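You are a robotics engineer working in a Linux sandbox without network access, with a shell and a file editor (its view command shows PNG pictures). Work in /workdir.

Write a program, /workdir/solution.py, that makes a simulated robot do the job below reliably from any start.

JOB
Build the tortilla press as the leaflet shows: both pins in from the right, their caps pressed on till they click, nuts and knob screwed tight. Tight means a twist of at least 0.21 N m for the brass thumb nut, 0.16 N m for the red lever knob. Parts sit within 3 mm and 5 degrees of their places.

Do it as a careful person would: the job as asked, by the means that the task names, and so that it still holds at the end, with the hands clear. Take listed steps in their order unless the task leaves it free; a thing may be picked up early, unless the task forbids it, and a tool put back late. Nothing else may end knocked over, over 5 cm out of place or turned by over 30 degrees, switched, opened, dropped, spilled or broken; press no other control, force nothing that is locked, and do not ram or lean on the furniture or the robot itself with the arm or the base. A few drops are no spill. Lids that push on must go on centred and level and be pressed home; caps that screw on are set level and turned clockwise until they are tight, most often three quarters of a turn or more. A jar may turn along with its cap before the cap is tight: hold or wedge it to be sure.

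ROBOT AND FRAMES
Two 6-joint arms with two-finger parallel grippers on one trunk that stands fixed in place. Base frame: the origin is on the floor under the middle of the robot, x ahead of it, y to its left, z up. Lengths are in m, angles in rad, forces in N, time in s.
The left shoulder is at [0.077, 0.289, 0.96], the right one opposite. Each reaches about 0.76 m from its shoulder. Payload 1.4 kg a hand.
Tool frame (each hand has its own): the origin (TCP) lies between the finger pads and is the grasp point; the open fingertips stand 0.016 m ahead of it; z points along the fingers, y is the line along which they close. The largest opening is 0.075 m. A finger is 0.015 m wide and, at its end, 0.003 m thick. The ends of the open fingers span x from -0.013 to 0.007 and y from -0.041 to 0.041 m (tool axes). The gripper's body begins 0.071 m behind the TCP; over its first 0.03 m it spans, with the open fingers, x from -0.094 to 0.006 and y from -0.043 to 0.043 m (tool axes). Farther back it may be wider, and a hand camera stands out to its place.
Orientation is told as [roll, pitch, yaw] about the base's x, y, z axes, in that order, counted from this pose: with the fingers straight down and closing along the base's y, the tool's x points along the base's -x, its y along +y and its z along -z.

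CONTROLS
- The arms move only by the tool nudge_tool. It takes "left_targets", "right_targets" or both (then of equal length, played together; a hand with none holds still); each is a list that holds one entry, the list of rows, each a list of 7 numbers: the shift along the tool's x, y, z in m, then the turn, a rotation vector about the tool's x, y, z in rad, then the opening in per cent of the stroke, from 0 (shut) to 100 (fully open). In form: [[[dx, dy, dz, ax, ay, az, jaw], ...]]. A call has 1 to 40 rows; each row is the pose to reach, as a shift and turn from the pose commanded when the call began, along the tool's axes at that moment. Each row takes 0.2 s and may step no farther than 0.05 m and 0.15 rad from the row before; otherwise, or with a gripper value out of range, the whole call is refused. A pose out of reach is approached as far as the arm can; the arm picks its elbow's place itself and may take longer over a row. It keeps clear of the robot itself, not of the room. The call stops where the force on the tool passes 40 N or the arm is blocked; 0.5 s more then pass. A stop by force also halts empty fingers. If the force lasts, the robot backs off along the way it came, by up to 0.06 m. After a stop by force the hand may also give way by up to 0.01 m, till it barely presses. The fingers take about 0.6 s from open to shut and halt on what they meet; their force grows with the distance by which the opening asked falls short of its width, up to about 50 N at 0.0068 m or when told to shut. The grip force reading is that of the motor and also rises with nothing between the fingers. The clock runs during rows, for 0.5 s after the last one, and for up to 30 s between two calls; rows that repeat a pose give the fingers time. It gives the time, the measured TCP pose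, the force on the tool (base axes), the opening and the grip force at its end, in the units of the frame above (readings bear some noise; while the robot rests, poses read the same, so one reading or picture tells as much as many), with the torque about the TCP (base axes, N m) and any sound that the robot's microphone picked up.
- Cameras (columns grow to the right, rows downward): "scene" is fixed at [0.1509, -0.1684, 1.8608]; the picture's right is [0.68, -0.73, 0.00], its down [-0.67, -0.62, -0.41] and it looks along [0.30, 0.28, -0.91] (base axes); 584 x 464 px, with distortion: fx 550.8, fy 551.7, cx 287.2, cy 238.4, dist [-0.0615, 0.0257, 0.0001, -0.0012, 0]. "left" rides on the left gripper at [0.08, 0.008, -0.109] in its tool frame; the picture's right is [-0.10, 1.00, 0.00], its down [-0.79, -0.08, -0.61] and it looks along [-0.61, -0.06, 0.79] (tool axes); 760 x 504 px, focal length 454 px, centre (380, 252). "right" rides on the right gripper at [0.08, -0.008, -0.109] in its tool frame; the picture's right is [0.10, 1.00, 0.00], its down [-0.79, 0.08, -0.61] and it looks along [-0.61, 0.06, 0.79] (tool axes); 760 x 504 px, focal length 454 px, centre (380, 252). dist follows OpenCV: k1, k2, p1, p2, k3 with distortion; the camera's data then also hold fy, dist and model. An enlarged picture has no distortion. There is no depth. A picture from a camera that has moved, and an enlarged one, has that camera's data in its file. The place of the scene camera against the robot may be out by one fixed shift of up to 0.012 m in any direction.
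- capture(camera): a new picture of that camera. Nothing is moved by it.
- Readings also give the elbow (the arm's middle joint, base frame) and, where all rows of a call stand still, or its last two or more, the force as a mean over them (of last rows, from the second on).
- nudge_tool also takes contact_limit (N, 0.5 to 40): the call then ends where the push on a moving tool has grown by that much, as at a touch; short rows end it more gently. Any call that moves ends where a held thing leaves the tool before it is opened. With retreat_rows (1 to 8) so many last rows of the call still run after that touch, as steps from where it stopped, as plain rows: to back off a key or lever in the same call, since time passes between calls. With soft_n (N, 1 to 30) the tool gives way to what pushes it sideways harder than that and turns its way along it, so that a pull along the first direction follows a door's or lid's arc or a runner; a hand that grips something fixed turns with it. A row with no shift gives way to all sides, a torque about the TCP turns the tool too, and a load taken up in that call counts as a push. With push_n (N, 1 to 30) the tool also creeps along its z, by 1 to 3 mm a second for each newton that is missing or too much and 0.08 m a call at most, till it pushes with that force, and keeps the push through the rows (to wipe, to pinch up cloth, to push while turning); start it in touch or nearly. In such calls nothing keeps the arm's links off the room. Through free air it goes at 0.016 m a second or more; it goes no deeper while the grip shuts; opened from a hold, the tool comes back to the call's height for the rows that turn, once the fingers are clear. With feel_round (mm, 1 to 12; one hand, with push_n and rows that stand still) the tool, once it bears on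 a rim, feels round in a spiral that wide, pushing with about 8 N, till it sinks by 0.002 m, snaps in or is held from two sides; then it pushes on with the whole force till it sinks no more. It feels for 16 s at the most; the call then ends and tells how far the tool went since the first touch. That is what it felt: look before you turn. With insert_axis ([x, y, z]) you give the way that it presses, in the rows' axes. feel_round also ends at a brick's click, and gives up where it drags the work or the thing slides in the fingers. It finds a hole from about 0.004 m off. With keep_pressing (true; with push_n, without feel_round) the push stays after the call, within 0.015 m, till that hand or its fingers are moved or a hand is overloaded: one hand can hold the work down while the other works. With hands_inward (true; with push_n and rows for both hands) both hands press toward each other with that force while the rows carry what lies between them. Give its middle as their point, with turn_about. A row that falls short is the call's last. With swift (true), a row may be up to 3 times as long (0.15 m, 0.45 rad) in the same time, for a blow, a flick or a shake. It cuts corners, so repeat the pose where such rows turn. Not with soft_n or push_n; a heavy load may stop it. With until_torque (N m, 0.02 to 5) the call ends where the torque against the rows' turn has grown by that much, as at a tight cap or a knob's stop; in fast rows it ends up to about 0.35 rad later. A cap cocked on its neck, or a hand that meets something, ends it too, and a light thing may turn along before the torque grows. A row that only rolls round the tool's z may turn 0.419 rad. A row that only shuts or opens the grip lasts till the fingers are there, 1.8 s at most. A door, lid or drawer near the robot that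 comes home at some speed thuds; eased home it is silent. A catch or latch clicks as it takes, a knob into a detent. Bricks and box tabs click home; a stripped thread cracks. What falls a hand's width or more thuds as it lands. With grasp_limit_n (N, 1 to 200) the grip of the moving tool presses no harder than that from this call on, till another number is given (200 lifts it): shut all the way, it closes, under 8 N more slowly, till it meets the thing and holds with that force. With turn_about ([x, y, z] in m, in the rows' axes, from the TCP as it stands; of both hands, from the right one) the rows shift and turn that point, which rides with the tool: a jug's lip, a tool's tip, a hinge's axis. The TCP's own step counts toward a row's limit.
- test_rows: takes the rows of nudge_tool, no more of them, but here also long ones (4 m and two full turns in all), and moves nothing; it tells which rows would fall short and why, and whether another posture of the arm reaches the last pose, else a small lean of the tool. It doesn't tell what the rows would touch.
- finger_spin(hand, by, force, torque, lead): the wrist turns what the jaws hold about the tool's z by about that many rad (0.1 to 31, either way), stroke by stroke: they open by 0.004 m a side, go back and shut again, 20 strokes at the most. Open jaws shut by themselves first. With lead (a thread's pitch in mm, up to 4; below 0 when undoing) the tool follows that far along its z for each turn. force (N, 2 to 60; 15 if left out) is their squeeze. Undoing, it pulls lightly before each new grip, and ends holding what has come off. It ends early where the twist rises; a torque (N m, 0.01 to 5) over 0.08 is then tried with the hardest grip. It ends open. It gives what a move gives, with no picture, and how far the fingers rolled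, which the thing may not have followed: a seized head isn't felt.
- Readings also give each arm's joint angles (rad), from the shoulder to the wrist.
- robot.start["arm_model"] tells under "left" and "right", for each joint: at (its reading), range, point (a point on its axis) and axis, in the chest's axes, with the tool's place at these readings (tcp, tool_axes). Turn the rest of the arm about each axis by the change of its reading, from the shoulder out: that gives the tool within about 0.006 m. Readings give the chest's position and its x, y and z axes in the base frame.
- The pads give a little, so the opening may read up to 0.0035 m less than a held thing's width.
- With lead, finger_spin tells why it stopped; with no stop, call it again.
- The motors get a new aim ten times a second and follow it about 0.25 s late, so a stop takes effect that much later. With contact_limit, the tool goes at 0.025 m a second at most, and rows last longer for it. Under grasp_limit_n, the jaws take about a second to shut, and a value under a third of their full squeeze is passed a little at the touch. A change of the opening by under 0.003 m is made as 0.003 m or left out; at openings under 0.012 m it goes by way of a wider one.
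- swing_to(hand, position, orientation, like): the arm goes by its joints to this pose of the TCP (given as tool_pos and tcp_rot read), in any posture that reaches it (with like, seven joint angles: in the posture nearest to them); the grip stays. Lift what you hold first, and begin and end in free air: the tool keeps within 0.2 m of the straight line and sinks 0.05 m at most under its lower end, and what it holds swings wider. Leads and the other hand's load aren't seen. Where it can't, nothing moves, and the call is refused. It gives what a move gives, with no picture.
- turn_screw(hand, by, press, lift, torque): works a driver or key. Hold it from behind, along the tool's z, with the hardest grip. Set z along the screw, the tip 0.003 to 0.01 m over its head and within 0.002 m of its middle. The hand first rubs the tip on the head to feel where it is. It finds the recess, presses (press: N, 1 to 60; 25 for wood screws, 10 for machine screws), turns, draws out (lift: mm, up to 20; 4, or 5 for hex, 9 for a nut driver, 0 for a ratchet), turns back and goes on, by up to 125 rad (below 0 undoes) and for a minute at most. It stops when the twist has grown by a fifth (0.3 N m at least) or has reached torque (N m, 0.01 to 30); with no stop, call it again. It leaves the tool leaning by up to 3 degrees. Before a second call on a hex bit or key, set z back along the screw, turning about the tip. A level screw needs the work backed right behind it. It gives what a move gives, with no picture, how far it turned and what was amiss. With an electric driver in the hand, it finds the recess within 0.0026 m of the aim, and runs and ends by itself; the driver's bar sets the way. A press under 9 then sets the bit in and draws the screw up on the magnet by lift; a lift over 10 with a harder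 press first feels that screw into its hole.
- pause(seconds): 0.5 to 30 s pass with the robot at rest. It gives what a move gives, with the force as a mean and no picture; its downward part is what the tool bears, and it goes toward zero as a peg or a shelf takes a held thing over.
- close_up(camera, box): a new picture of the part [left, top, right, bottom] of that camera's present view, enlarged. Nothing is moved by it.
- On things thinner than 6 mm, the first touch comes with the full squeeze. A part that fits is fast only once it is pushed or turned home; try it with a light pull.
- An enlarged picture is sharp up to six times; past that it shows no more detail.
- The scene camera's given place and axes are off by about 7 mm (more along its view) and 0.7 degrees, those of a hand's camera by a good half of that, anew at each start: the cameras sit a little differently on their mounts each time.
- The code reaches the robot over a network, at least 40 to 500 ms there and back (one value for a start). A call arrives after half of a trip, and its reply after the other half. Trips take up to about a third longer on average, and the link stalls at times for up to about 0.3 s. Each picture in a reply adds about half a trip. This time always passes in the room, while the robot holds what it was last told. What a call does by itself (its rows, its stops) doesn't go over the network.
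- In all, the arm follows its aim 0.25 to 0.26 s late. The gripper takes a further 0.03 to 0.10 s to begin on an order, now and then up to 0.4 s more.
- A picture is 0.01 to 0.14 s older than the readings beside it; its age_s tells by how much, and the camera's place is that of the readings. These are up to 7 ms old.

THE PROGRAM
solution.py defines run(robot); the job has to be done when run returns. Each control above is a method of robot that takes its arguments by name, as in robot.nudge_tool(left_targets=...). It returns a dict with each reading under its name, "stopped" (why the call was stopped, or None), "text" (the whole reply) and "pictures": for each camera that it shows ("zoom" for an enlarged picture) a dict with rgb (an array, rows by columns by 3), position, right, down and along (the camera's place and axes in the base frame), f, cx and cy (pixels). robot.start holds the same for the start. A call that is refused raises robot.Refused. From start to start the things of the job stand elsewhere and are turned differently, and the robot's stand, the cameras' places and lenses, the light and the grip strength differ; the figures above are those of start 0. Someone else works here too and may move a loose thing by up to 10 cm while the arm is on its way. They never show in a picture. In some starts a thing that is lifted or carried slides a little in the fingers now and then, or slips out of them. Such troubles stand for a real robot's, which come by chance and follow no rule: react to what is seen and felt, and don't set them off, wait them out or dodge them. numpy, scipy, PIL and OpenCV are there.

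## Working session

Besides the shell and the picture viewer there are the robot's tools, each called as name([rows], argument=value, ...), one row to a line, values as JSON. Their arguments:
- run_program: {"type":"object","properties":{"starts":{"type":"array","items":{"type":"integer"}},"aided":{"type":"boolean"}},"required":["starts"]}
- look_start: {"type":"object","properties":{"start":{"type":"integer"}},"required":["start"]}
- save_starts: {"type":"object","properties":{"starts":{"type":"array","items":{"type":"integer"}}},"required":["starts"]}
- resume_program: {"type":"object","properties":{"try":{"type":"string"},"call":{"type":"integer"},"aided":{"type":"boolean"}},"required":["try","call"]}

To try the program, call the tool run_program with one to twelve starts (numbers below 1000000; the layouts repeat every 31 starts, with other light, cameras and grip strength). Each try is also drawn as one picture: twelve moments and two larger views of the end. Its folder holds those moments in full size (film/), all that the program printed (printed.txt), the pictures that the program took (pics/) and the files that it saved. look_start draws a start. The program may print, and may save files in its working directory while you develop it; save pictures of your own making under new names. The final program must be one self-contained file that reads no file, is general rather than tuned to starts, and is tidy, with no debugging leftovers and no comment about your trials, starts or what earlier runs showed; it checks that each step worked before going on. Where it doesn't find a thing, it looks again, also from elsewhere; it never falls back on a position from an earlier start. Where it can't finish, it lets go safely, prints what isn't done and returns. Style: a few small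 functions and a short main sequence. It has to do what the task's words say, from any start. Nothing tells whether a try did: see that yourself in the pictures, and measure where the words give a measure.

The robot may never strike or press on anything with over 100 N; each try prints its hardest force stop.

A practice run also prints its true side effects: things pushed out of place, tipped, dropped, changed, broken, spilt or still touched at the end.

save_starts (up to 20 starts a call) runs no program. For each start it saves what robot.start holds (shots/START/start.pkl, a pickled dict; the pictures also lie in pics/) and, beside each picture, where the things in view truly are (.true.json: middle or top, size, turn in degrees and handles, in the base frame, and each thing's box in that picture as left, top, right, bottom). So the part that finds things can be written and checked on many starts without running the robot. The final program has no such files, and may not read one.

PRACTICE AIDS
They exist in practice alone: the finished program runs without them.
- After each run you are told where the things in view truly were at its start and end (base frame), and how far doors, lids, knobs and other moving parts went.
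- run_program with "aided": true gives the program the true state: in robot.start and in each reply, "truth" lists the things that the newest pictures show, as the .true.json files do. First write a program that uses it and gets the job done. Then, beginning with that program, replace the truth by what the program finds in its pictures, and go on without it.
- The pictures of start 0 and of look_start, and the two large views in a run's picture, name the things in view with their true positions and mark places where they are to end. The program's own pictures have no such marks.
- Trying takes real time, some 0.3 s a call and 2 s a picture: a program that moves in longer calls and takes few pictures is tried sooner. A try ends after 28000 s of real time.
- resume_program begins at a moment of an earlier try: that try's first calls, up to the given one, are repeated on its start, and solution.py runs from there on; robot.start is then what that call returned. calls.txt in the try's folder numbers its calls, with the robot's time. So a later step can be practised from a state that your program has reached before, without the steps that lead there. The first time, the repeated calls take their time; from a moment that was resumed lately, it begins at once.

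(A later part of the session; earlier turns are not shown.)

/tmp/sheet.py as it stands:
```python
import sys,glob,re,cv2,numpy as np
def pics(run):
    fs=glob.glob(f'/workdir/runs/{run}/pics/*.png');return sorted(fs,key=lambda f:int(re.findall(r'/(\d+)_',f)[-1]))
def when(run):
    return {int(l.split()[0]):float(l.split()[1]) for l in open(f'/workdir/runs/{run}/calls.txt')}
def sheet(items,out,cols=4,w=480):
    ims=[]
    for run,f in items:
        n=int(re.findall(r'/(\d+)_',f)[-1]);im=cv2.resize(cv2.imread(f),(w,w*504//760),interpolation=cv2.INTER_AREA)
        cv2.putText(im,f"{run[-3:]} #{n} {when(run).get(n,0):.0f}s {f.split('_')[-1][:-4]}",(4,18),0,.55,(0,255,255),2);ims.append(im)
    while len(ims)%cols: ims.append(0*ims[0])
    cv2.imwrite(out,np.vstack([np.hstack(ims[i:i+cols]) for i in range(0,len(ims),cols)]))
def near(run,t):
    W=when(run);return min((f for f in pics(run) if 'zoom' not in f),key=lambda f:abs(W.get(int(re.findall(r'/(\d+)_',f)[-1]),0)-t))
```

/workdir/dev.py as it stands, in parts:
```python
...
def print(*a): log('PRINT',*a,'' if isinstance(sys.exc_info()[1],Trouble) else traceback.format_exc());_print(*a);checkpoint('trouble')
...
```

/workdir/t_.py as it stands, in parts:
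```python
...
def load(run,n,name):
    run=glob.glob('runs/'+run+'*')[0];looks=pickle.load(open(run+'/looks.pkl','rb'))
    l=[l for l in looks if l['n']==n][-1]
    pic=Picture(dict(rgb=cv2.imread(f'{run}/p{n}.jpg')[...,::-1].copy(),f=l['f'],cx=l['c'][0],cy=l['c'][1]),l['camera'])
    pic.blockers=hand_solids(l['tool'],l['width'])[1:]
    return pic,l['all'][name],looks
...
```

View /tmp/a.png

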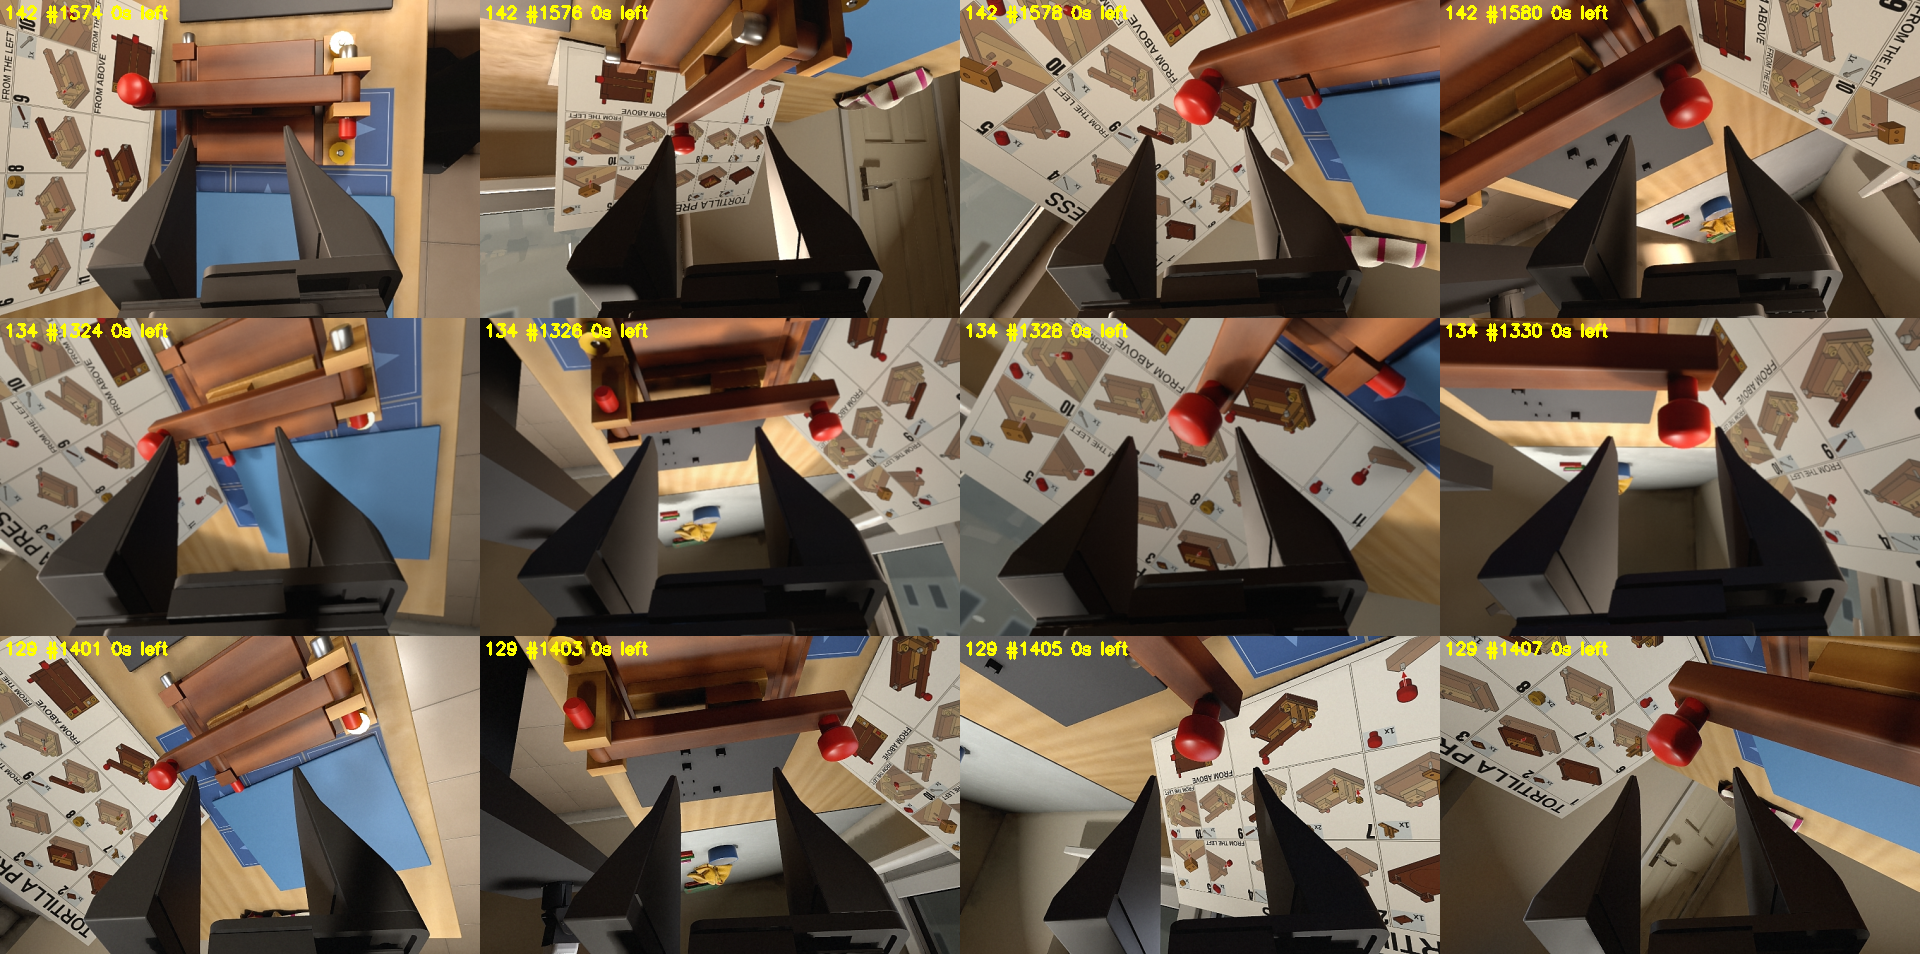

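View /tmp/b.png

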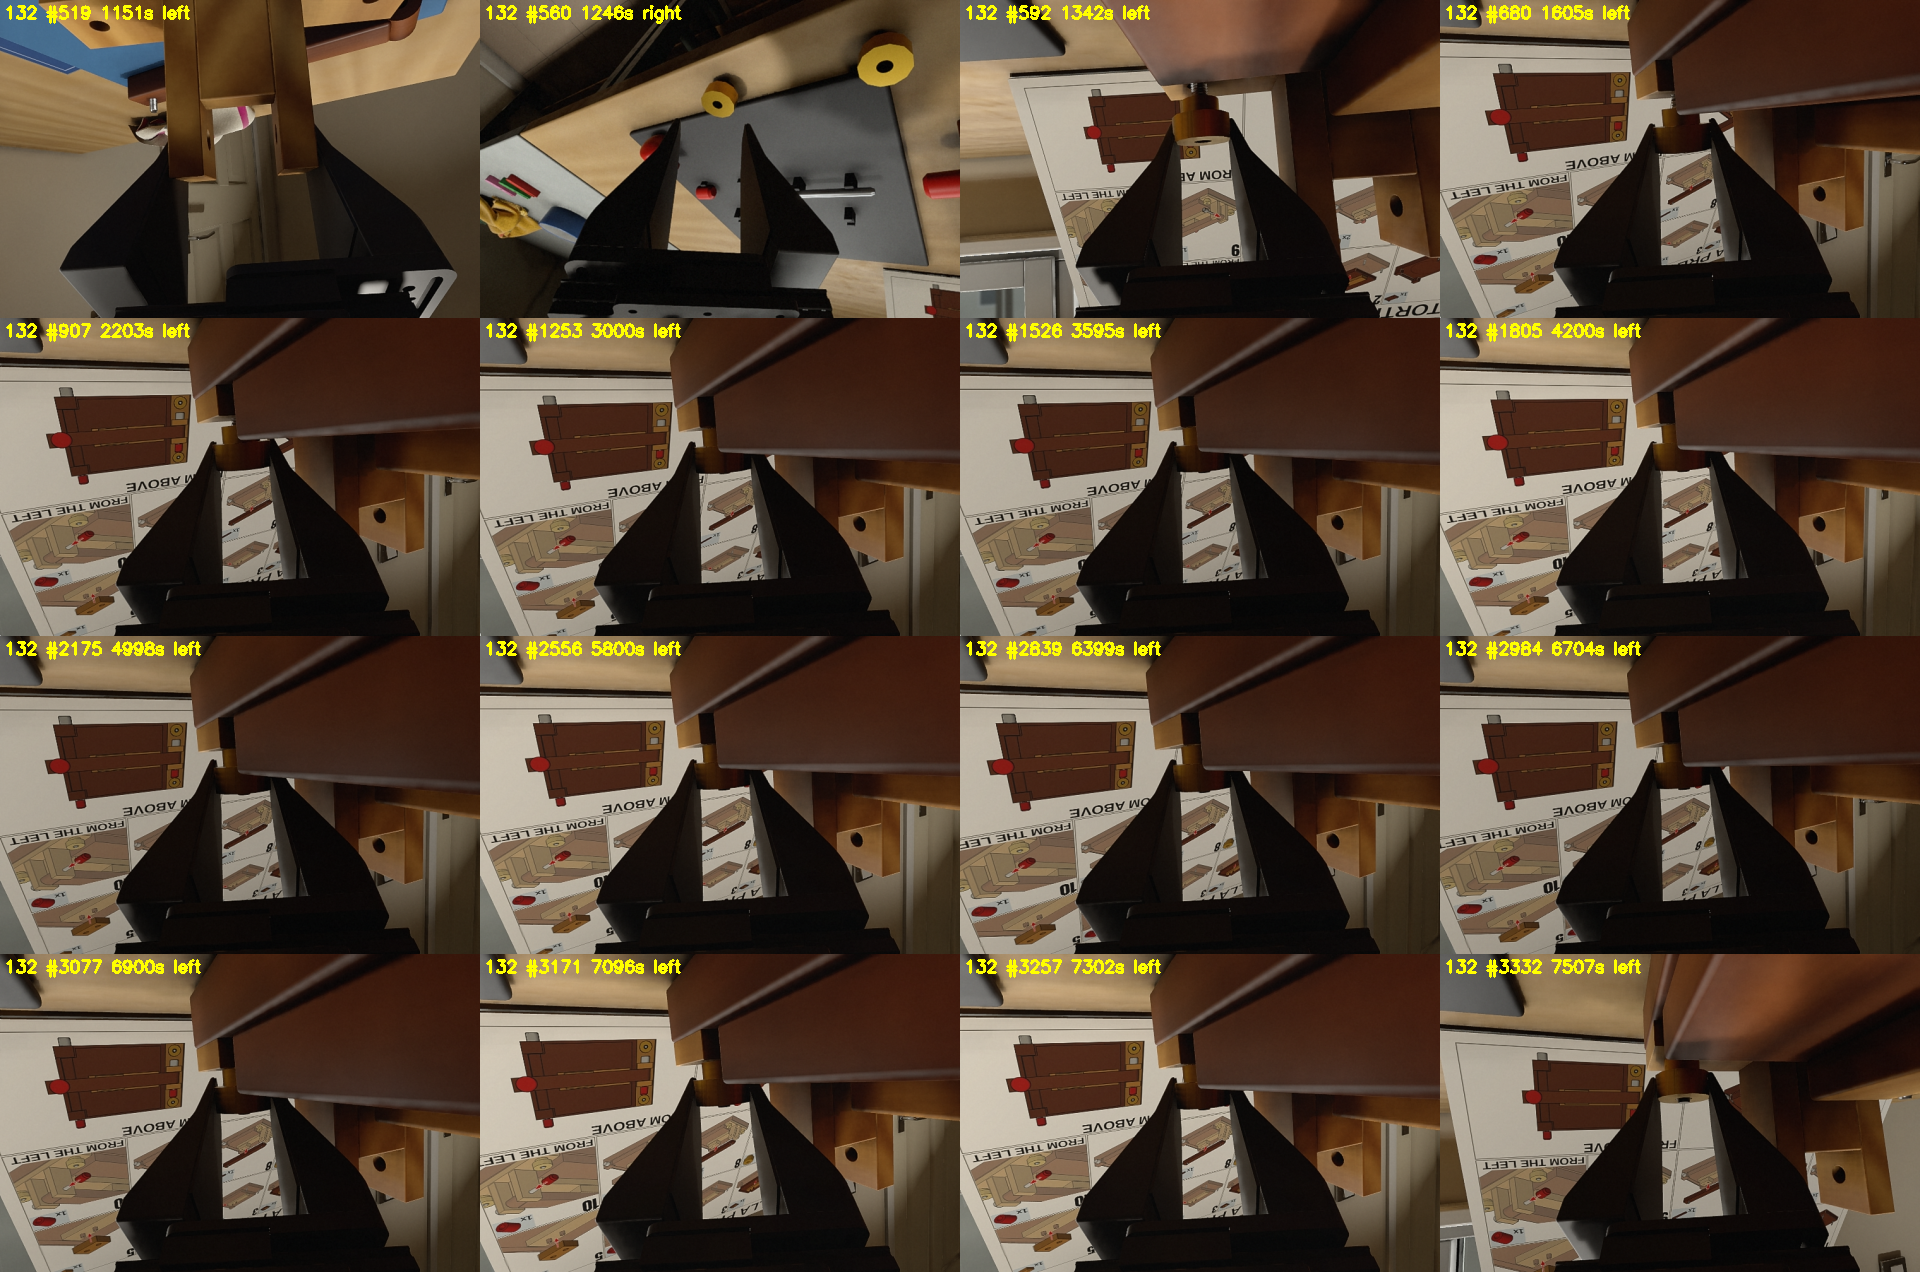

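```bash
cd /workdir && grep -n "^def snap" -A62 solution.py | head -80; grep -n "was stopped" -B8 -A3 solution.py; cat > /tmp/s2.py <<'E'
import sys,json;sys.path.insert(0,'/tmp')
from sheet import *
r='038_start129';P=np.array([.323,.148,.792]);c=[]
for f in pics(r)[-70:]:
    if 'zoom' in f: continue
    j=json.load(open(f[:-3]+'json'));d=P-j['position'];z=d@j['along']
    u,v=j['cx']+j['f']*(d@j['right'])/z,j['cy']+j['f']*(d@j['down'])/z
    if z>0 and 40<u<720 and 30<v<260 and (j['position'][1]<.25 or j['position'][2]>1.05): c.append(f)
it=[(r,f) for f in c[-4:]]
r='038_start140';fs=[f for f in pics(r) if 'zoom' not in f];it+=[(r,f) for f in fs[6:26]]
sheet(it,'/tmp/a.png',cols=6,w=320)
E
python /tmp/s2.py; ls runs/038_start140/film runs/038_start142/film; grep -n swing_to runs/038_start140/calls.txt runs/038_start142/calls.txt
```

```text
1942:def snap(cell, arm, seat):
1943-    """Presses the cap on ever harder till it clicks; if it does not, takes it off the pin and starts again."""
1944-    for _ in range(3):
1945-        if not seat.entered():
1946-            peck(cell, arm, seat.short(.005))
1947-        force = 0
1948-        while force < seat.force + 6 and cell.clicks() == cell.caps():
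1949-            force += 3
1950-            shove(arm, seat, seat.offset()[2] - MM, force)
1951-        ease_off(arm, seat, force)
1952-        if cell.clicks() > cell.caps():
1953-            return
1954-        arm.move(seat.tool(seat.entry + .007), .008)
1955-        check_load(arm)
1956-    raise Trouble(f"the {seat.part.name} does not click")
1957-
1958-
1959-def press_cap(cell, seat, pin):
1960-    """One hand brings the cap while the other holds the pin by its head and, in the end, pushes that home."""
1961-    arm = cell.left_of_press()
1962-    if arm.tries:
1963-        pin.part.doubt([0, 0, 3 * arm.tries], 0, pin.part.pose)
1964-        inspect(cell, pin.part, pin.part.pose[:3, 3])
1965-        fit_pin(cell, pin)
1966-    pin = Seat(pin.part, pin.mate, pin.local, seat.force)
1967-    if seat.entered():
1968-        take_over(regrasp(cell, seat, [arm]), seat.part)
1969-    else:
1970-        room_to_regrasp(cell, pin, [arm.partner])
1971-        align(cell, bring(cell, seat, [arm]), seat, 2)
1972-    brace = regrasp(cell, pin, [arm.partner])
1973-    brace.braced = pin.part
1974-    snap(cell, arm, seat)
1975-    let_go(cell, arm, seat.mate)
1976-    push_home(cell, brace, pin)
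1977-    pin.part.local = pin.local
1978-
1979-
1980-def fit_cap(cell, seat):
1981-    """The click tells that the cap is fast."""
1982-    if cell.clicks() == cell.caps():
1983-        press_cap(cell, seat, cell.seats[seat.mate])
1984-    seat.part.attach(seat.mate, seat.pose(), spread(.3, .5))
1985-    seat.mate.doubt([0, 0, 2], 0, seat.mate.pose)
1986-
1987-
1988-def free_turn(cell, arm, seat, way):
1989-    """How far the hand can turn round a part in its seat, from where it first gripped it."""
1990-    angles = way * np.arange(72) * .05
1991-    q = joints_for(arm.side, seat.part.pose @ spin(Z, angles) @ arm.grasp.tool)
1992-    gaps = clearance(arm, q, arm.grasp.width + .008, cell.obstacles(seat.part) + arm.partner.solids()).min(1)
1993-    free = (room(q - arm.errors[0]) > .13) & (gaps > min(gaps[0], 0) - .0015)
1994-    return angles[np.argmin(np.r_[free[1:], False])]
1995-
1996-
1997-def circling(arm, part, first, last, step, sunk=0.):
1998-    """The joint angles that take the hand round a part from one angle to another."""
1999-    poses = spin(Z, np.linspace(first, last, 20))
2000-    poses[:, 2, 3] = np.linspace(0, -sunk, 20)
2001-    return eased(joints_for(arm.side, part.pose @ poses @ arm.grasp.tool), step)[0]
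2002-
2003-
2004-def go_back(cell, arm, part, angle, goal):
894-            for arm in (self, self.partner):
895-                arm.outside = arm.outside * (not reply["stopped"])
896-                arm.read(reply)
897-            self.command = now[-1][0]
898-            self.clicks += "snap" in reply["text"]
899-            if reply["stopped"] or "out of reach" in reply["text"]:
900-                for arm in (self, self.partner) if reply["stopped"] else (self,):
901-                    arm.command, arm.adrift, arm.push = tool_pose(arm.side, arm.q), True, np.zeros(6)
902:                raise (Trouble if reply["stopped"] else FellShort)(f"the {self.side} arm was stopped")
903-
904-    def move(self, T, speed=.02, **how):
905-        """Goes straight to a pose, at so many metres a row."""
runs/038_start140/film:
00_0s.png
01_67s.png
02_200s.png
03_329s.png
04_655s.png
05_1001s.png
06_1395s.png
07_1722s.png
08_2371s.png
09_2918s.png
10_3786s.png
11_4027s.png

runs/038_start142/film:
00_0s.png
01_66s.png
02_200s.png
03_323s.png
04_647s.png
05_994s.png
06_1376s.png
07_1696s.png
08_2333s.png
09_2873s.png
10_3727s.png
11_3998s.png
runs/038_start140/calls.txt:1:1 0.9 s swing_to
runs/038_start140/calls.txt:3:3 5.5 s swing_to
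runs/038_start140/calls.txt:37:37 137.1 s swing_to
runs/038_start140/calls.txt:64:64 216.6 s swing_to
runs/038_start142/calls.txt:1:1 0.9 s swing_to
runs/038_start142/calls.txt:3:3 8.3 s swing_to
runs/038_start142/calls.txt:765:765 1820.9 s swing_to
runs/038_start142/calls.txt:817:817 1969.1 s swing_to
```

View /tmp/a.png

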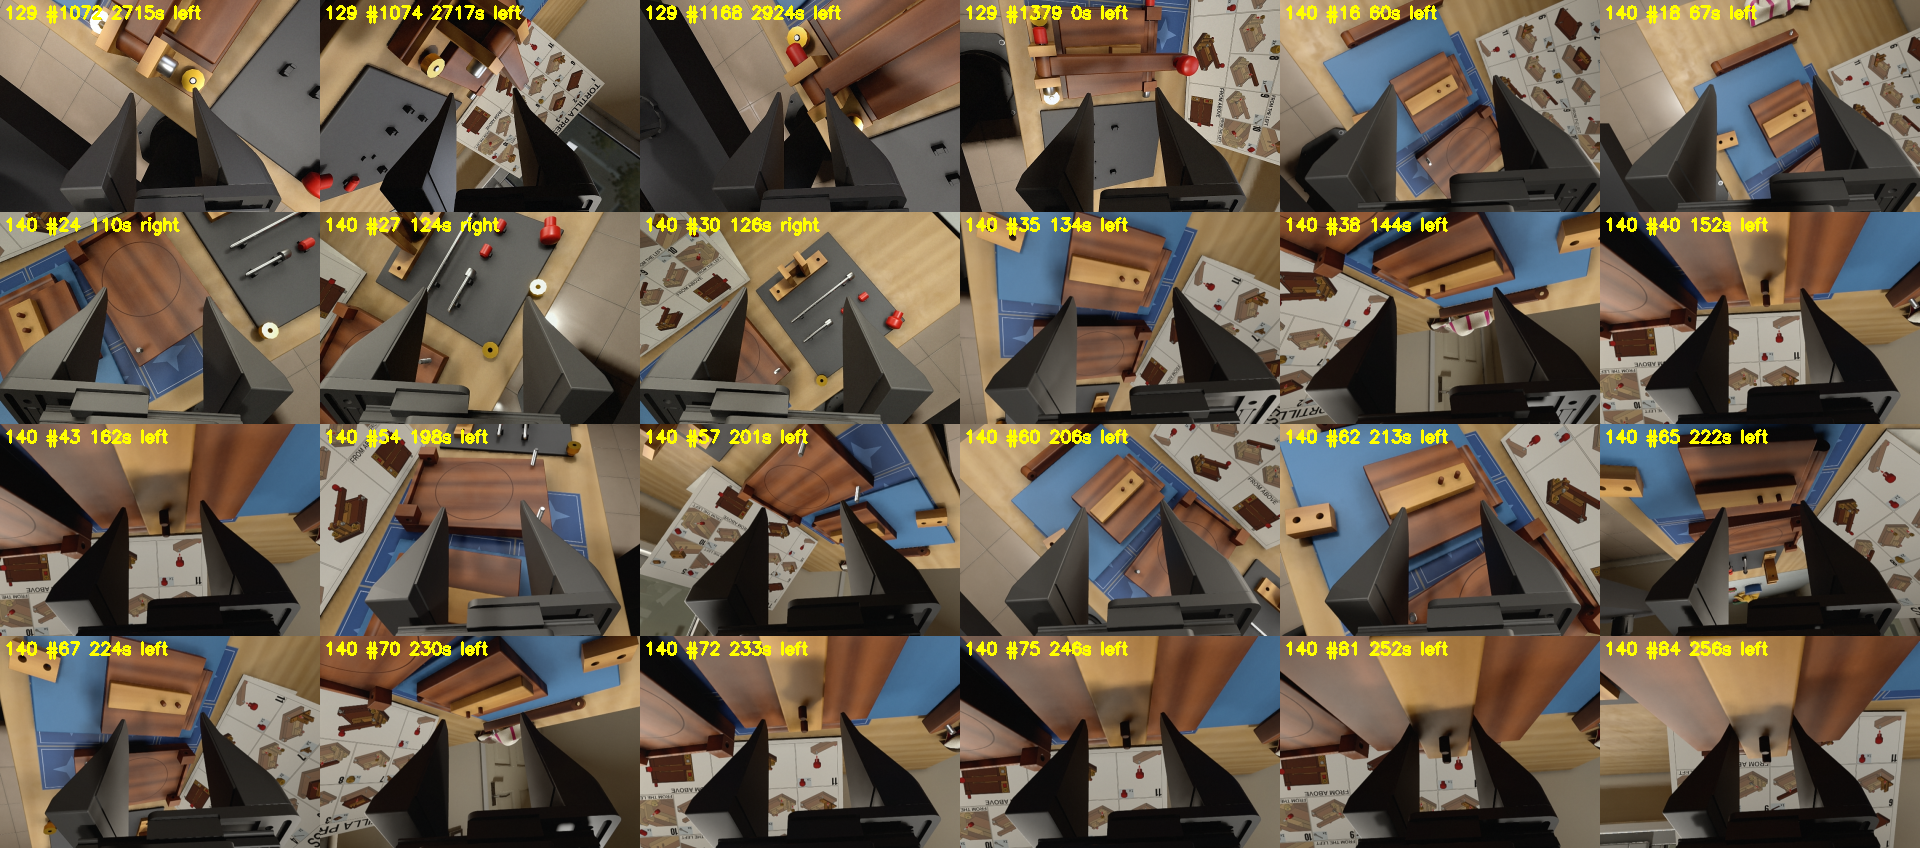

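```bash
cd /workdir && cat > /tmp/s3.py <<'E'
import sys,json;sys.path.insert(0,'/tmp')
from sheet import *
r='038_start142';num=lambda f:int(re.findall(r'/(\d+)_',f)[-1])
fs=[f for f in pics(r) if 'zoom' not in f and 770<num(f)<880];print([num(f) for f in fs])
sheet([(r,f) for f in fs[:24]],'/tmp/a.png',cols=6,w=320)
E
python /tmp/s3.py; cmp solution.py runs/038_start142/solution.py && echo "solution.py is the file that ran"; grep -n -i "start [0-9]\|trial\|debug\|TODO" solution.py
```

```text
[773, 775, 779, 781, 784, 789, 795, 798, 807, 810, 812, 815, 821, 826, 828, 830, 832, 834, 836, 838, 841, 843, 851, 853, 861, 863, 865, 867, 873, 876]
solution.py is the file that ran
```

View /tmp/a.png

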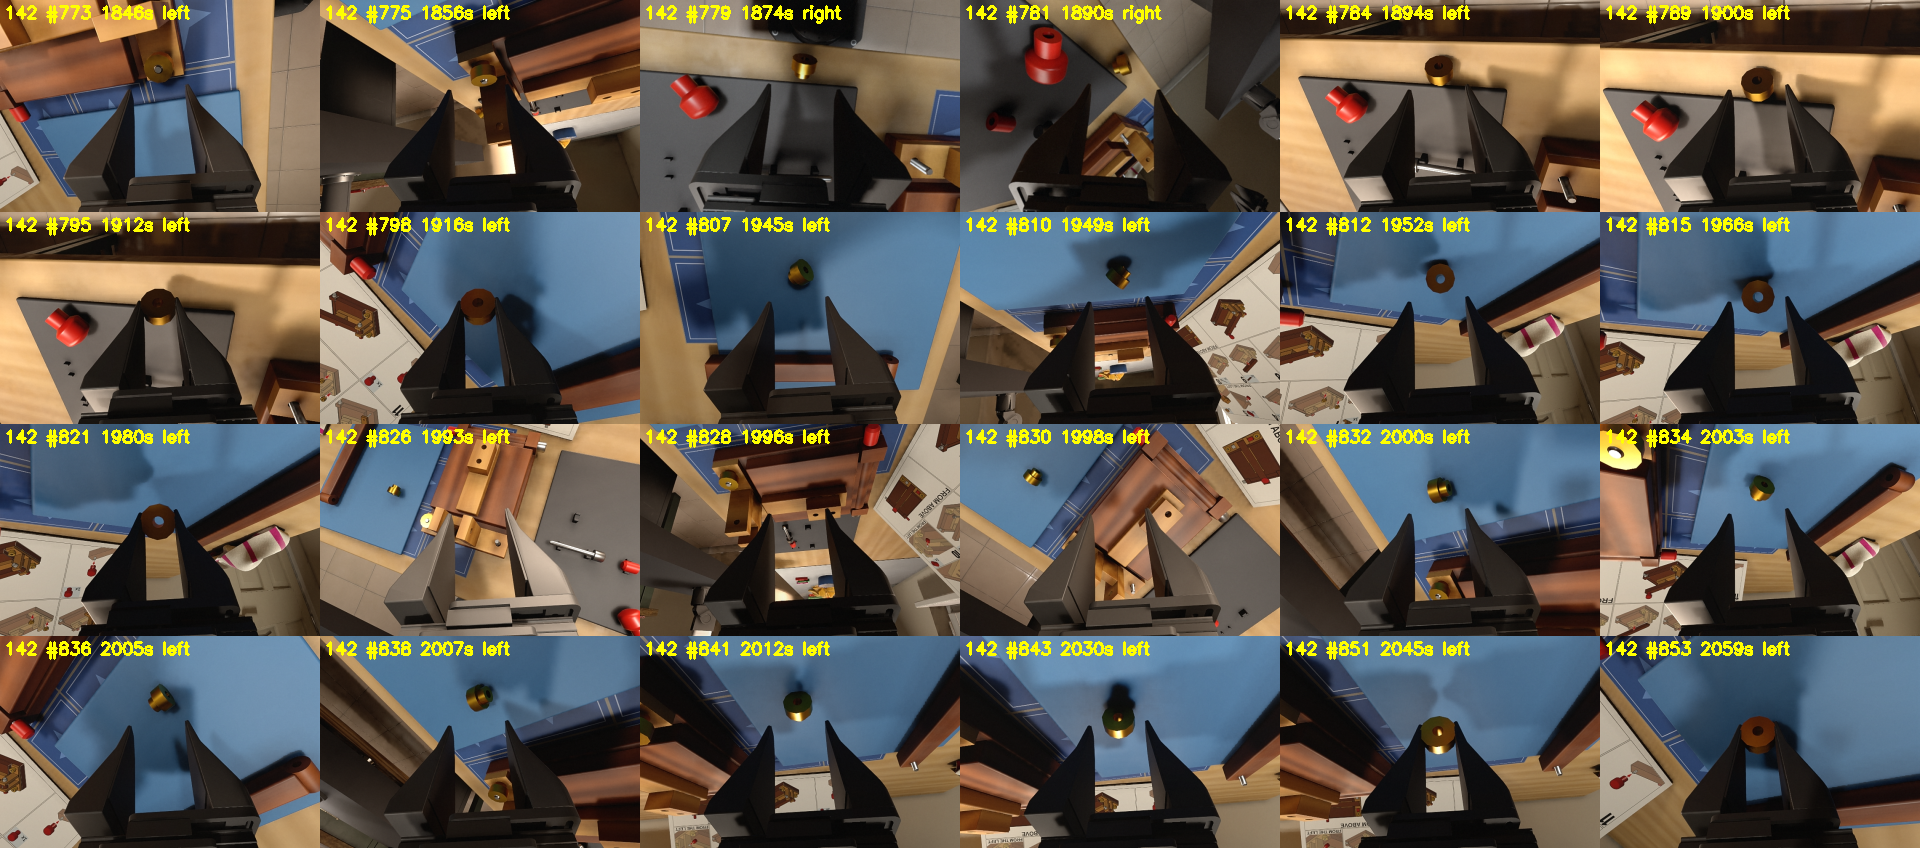

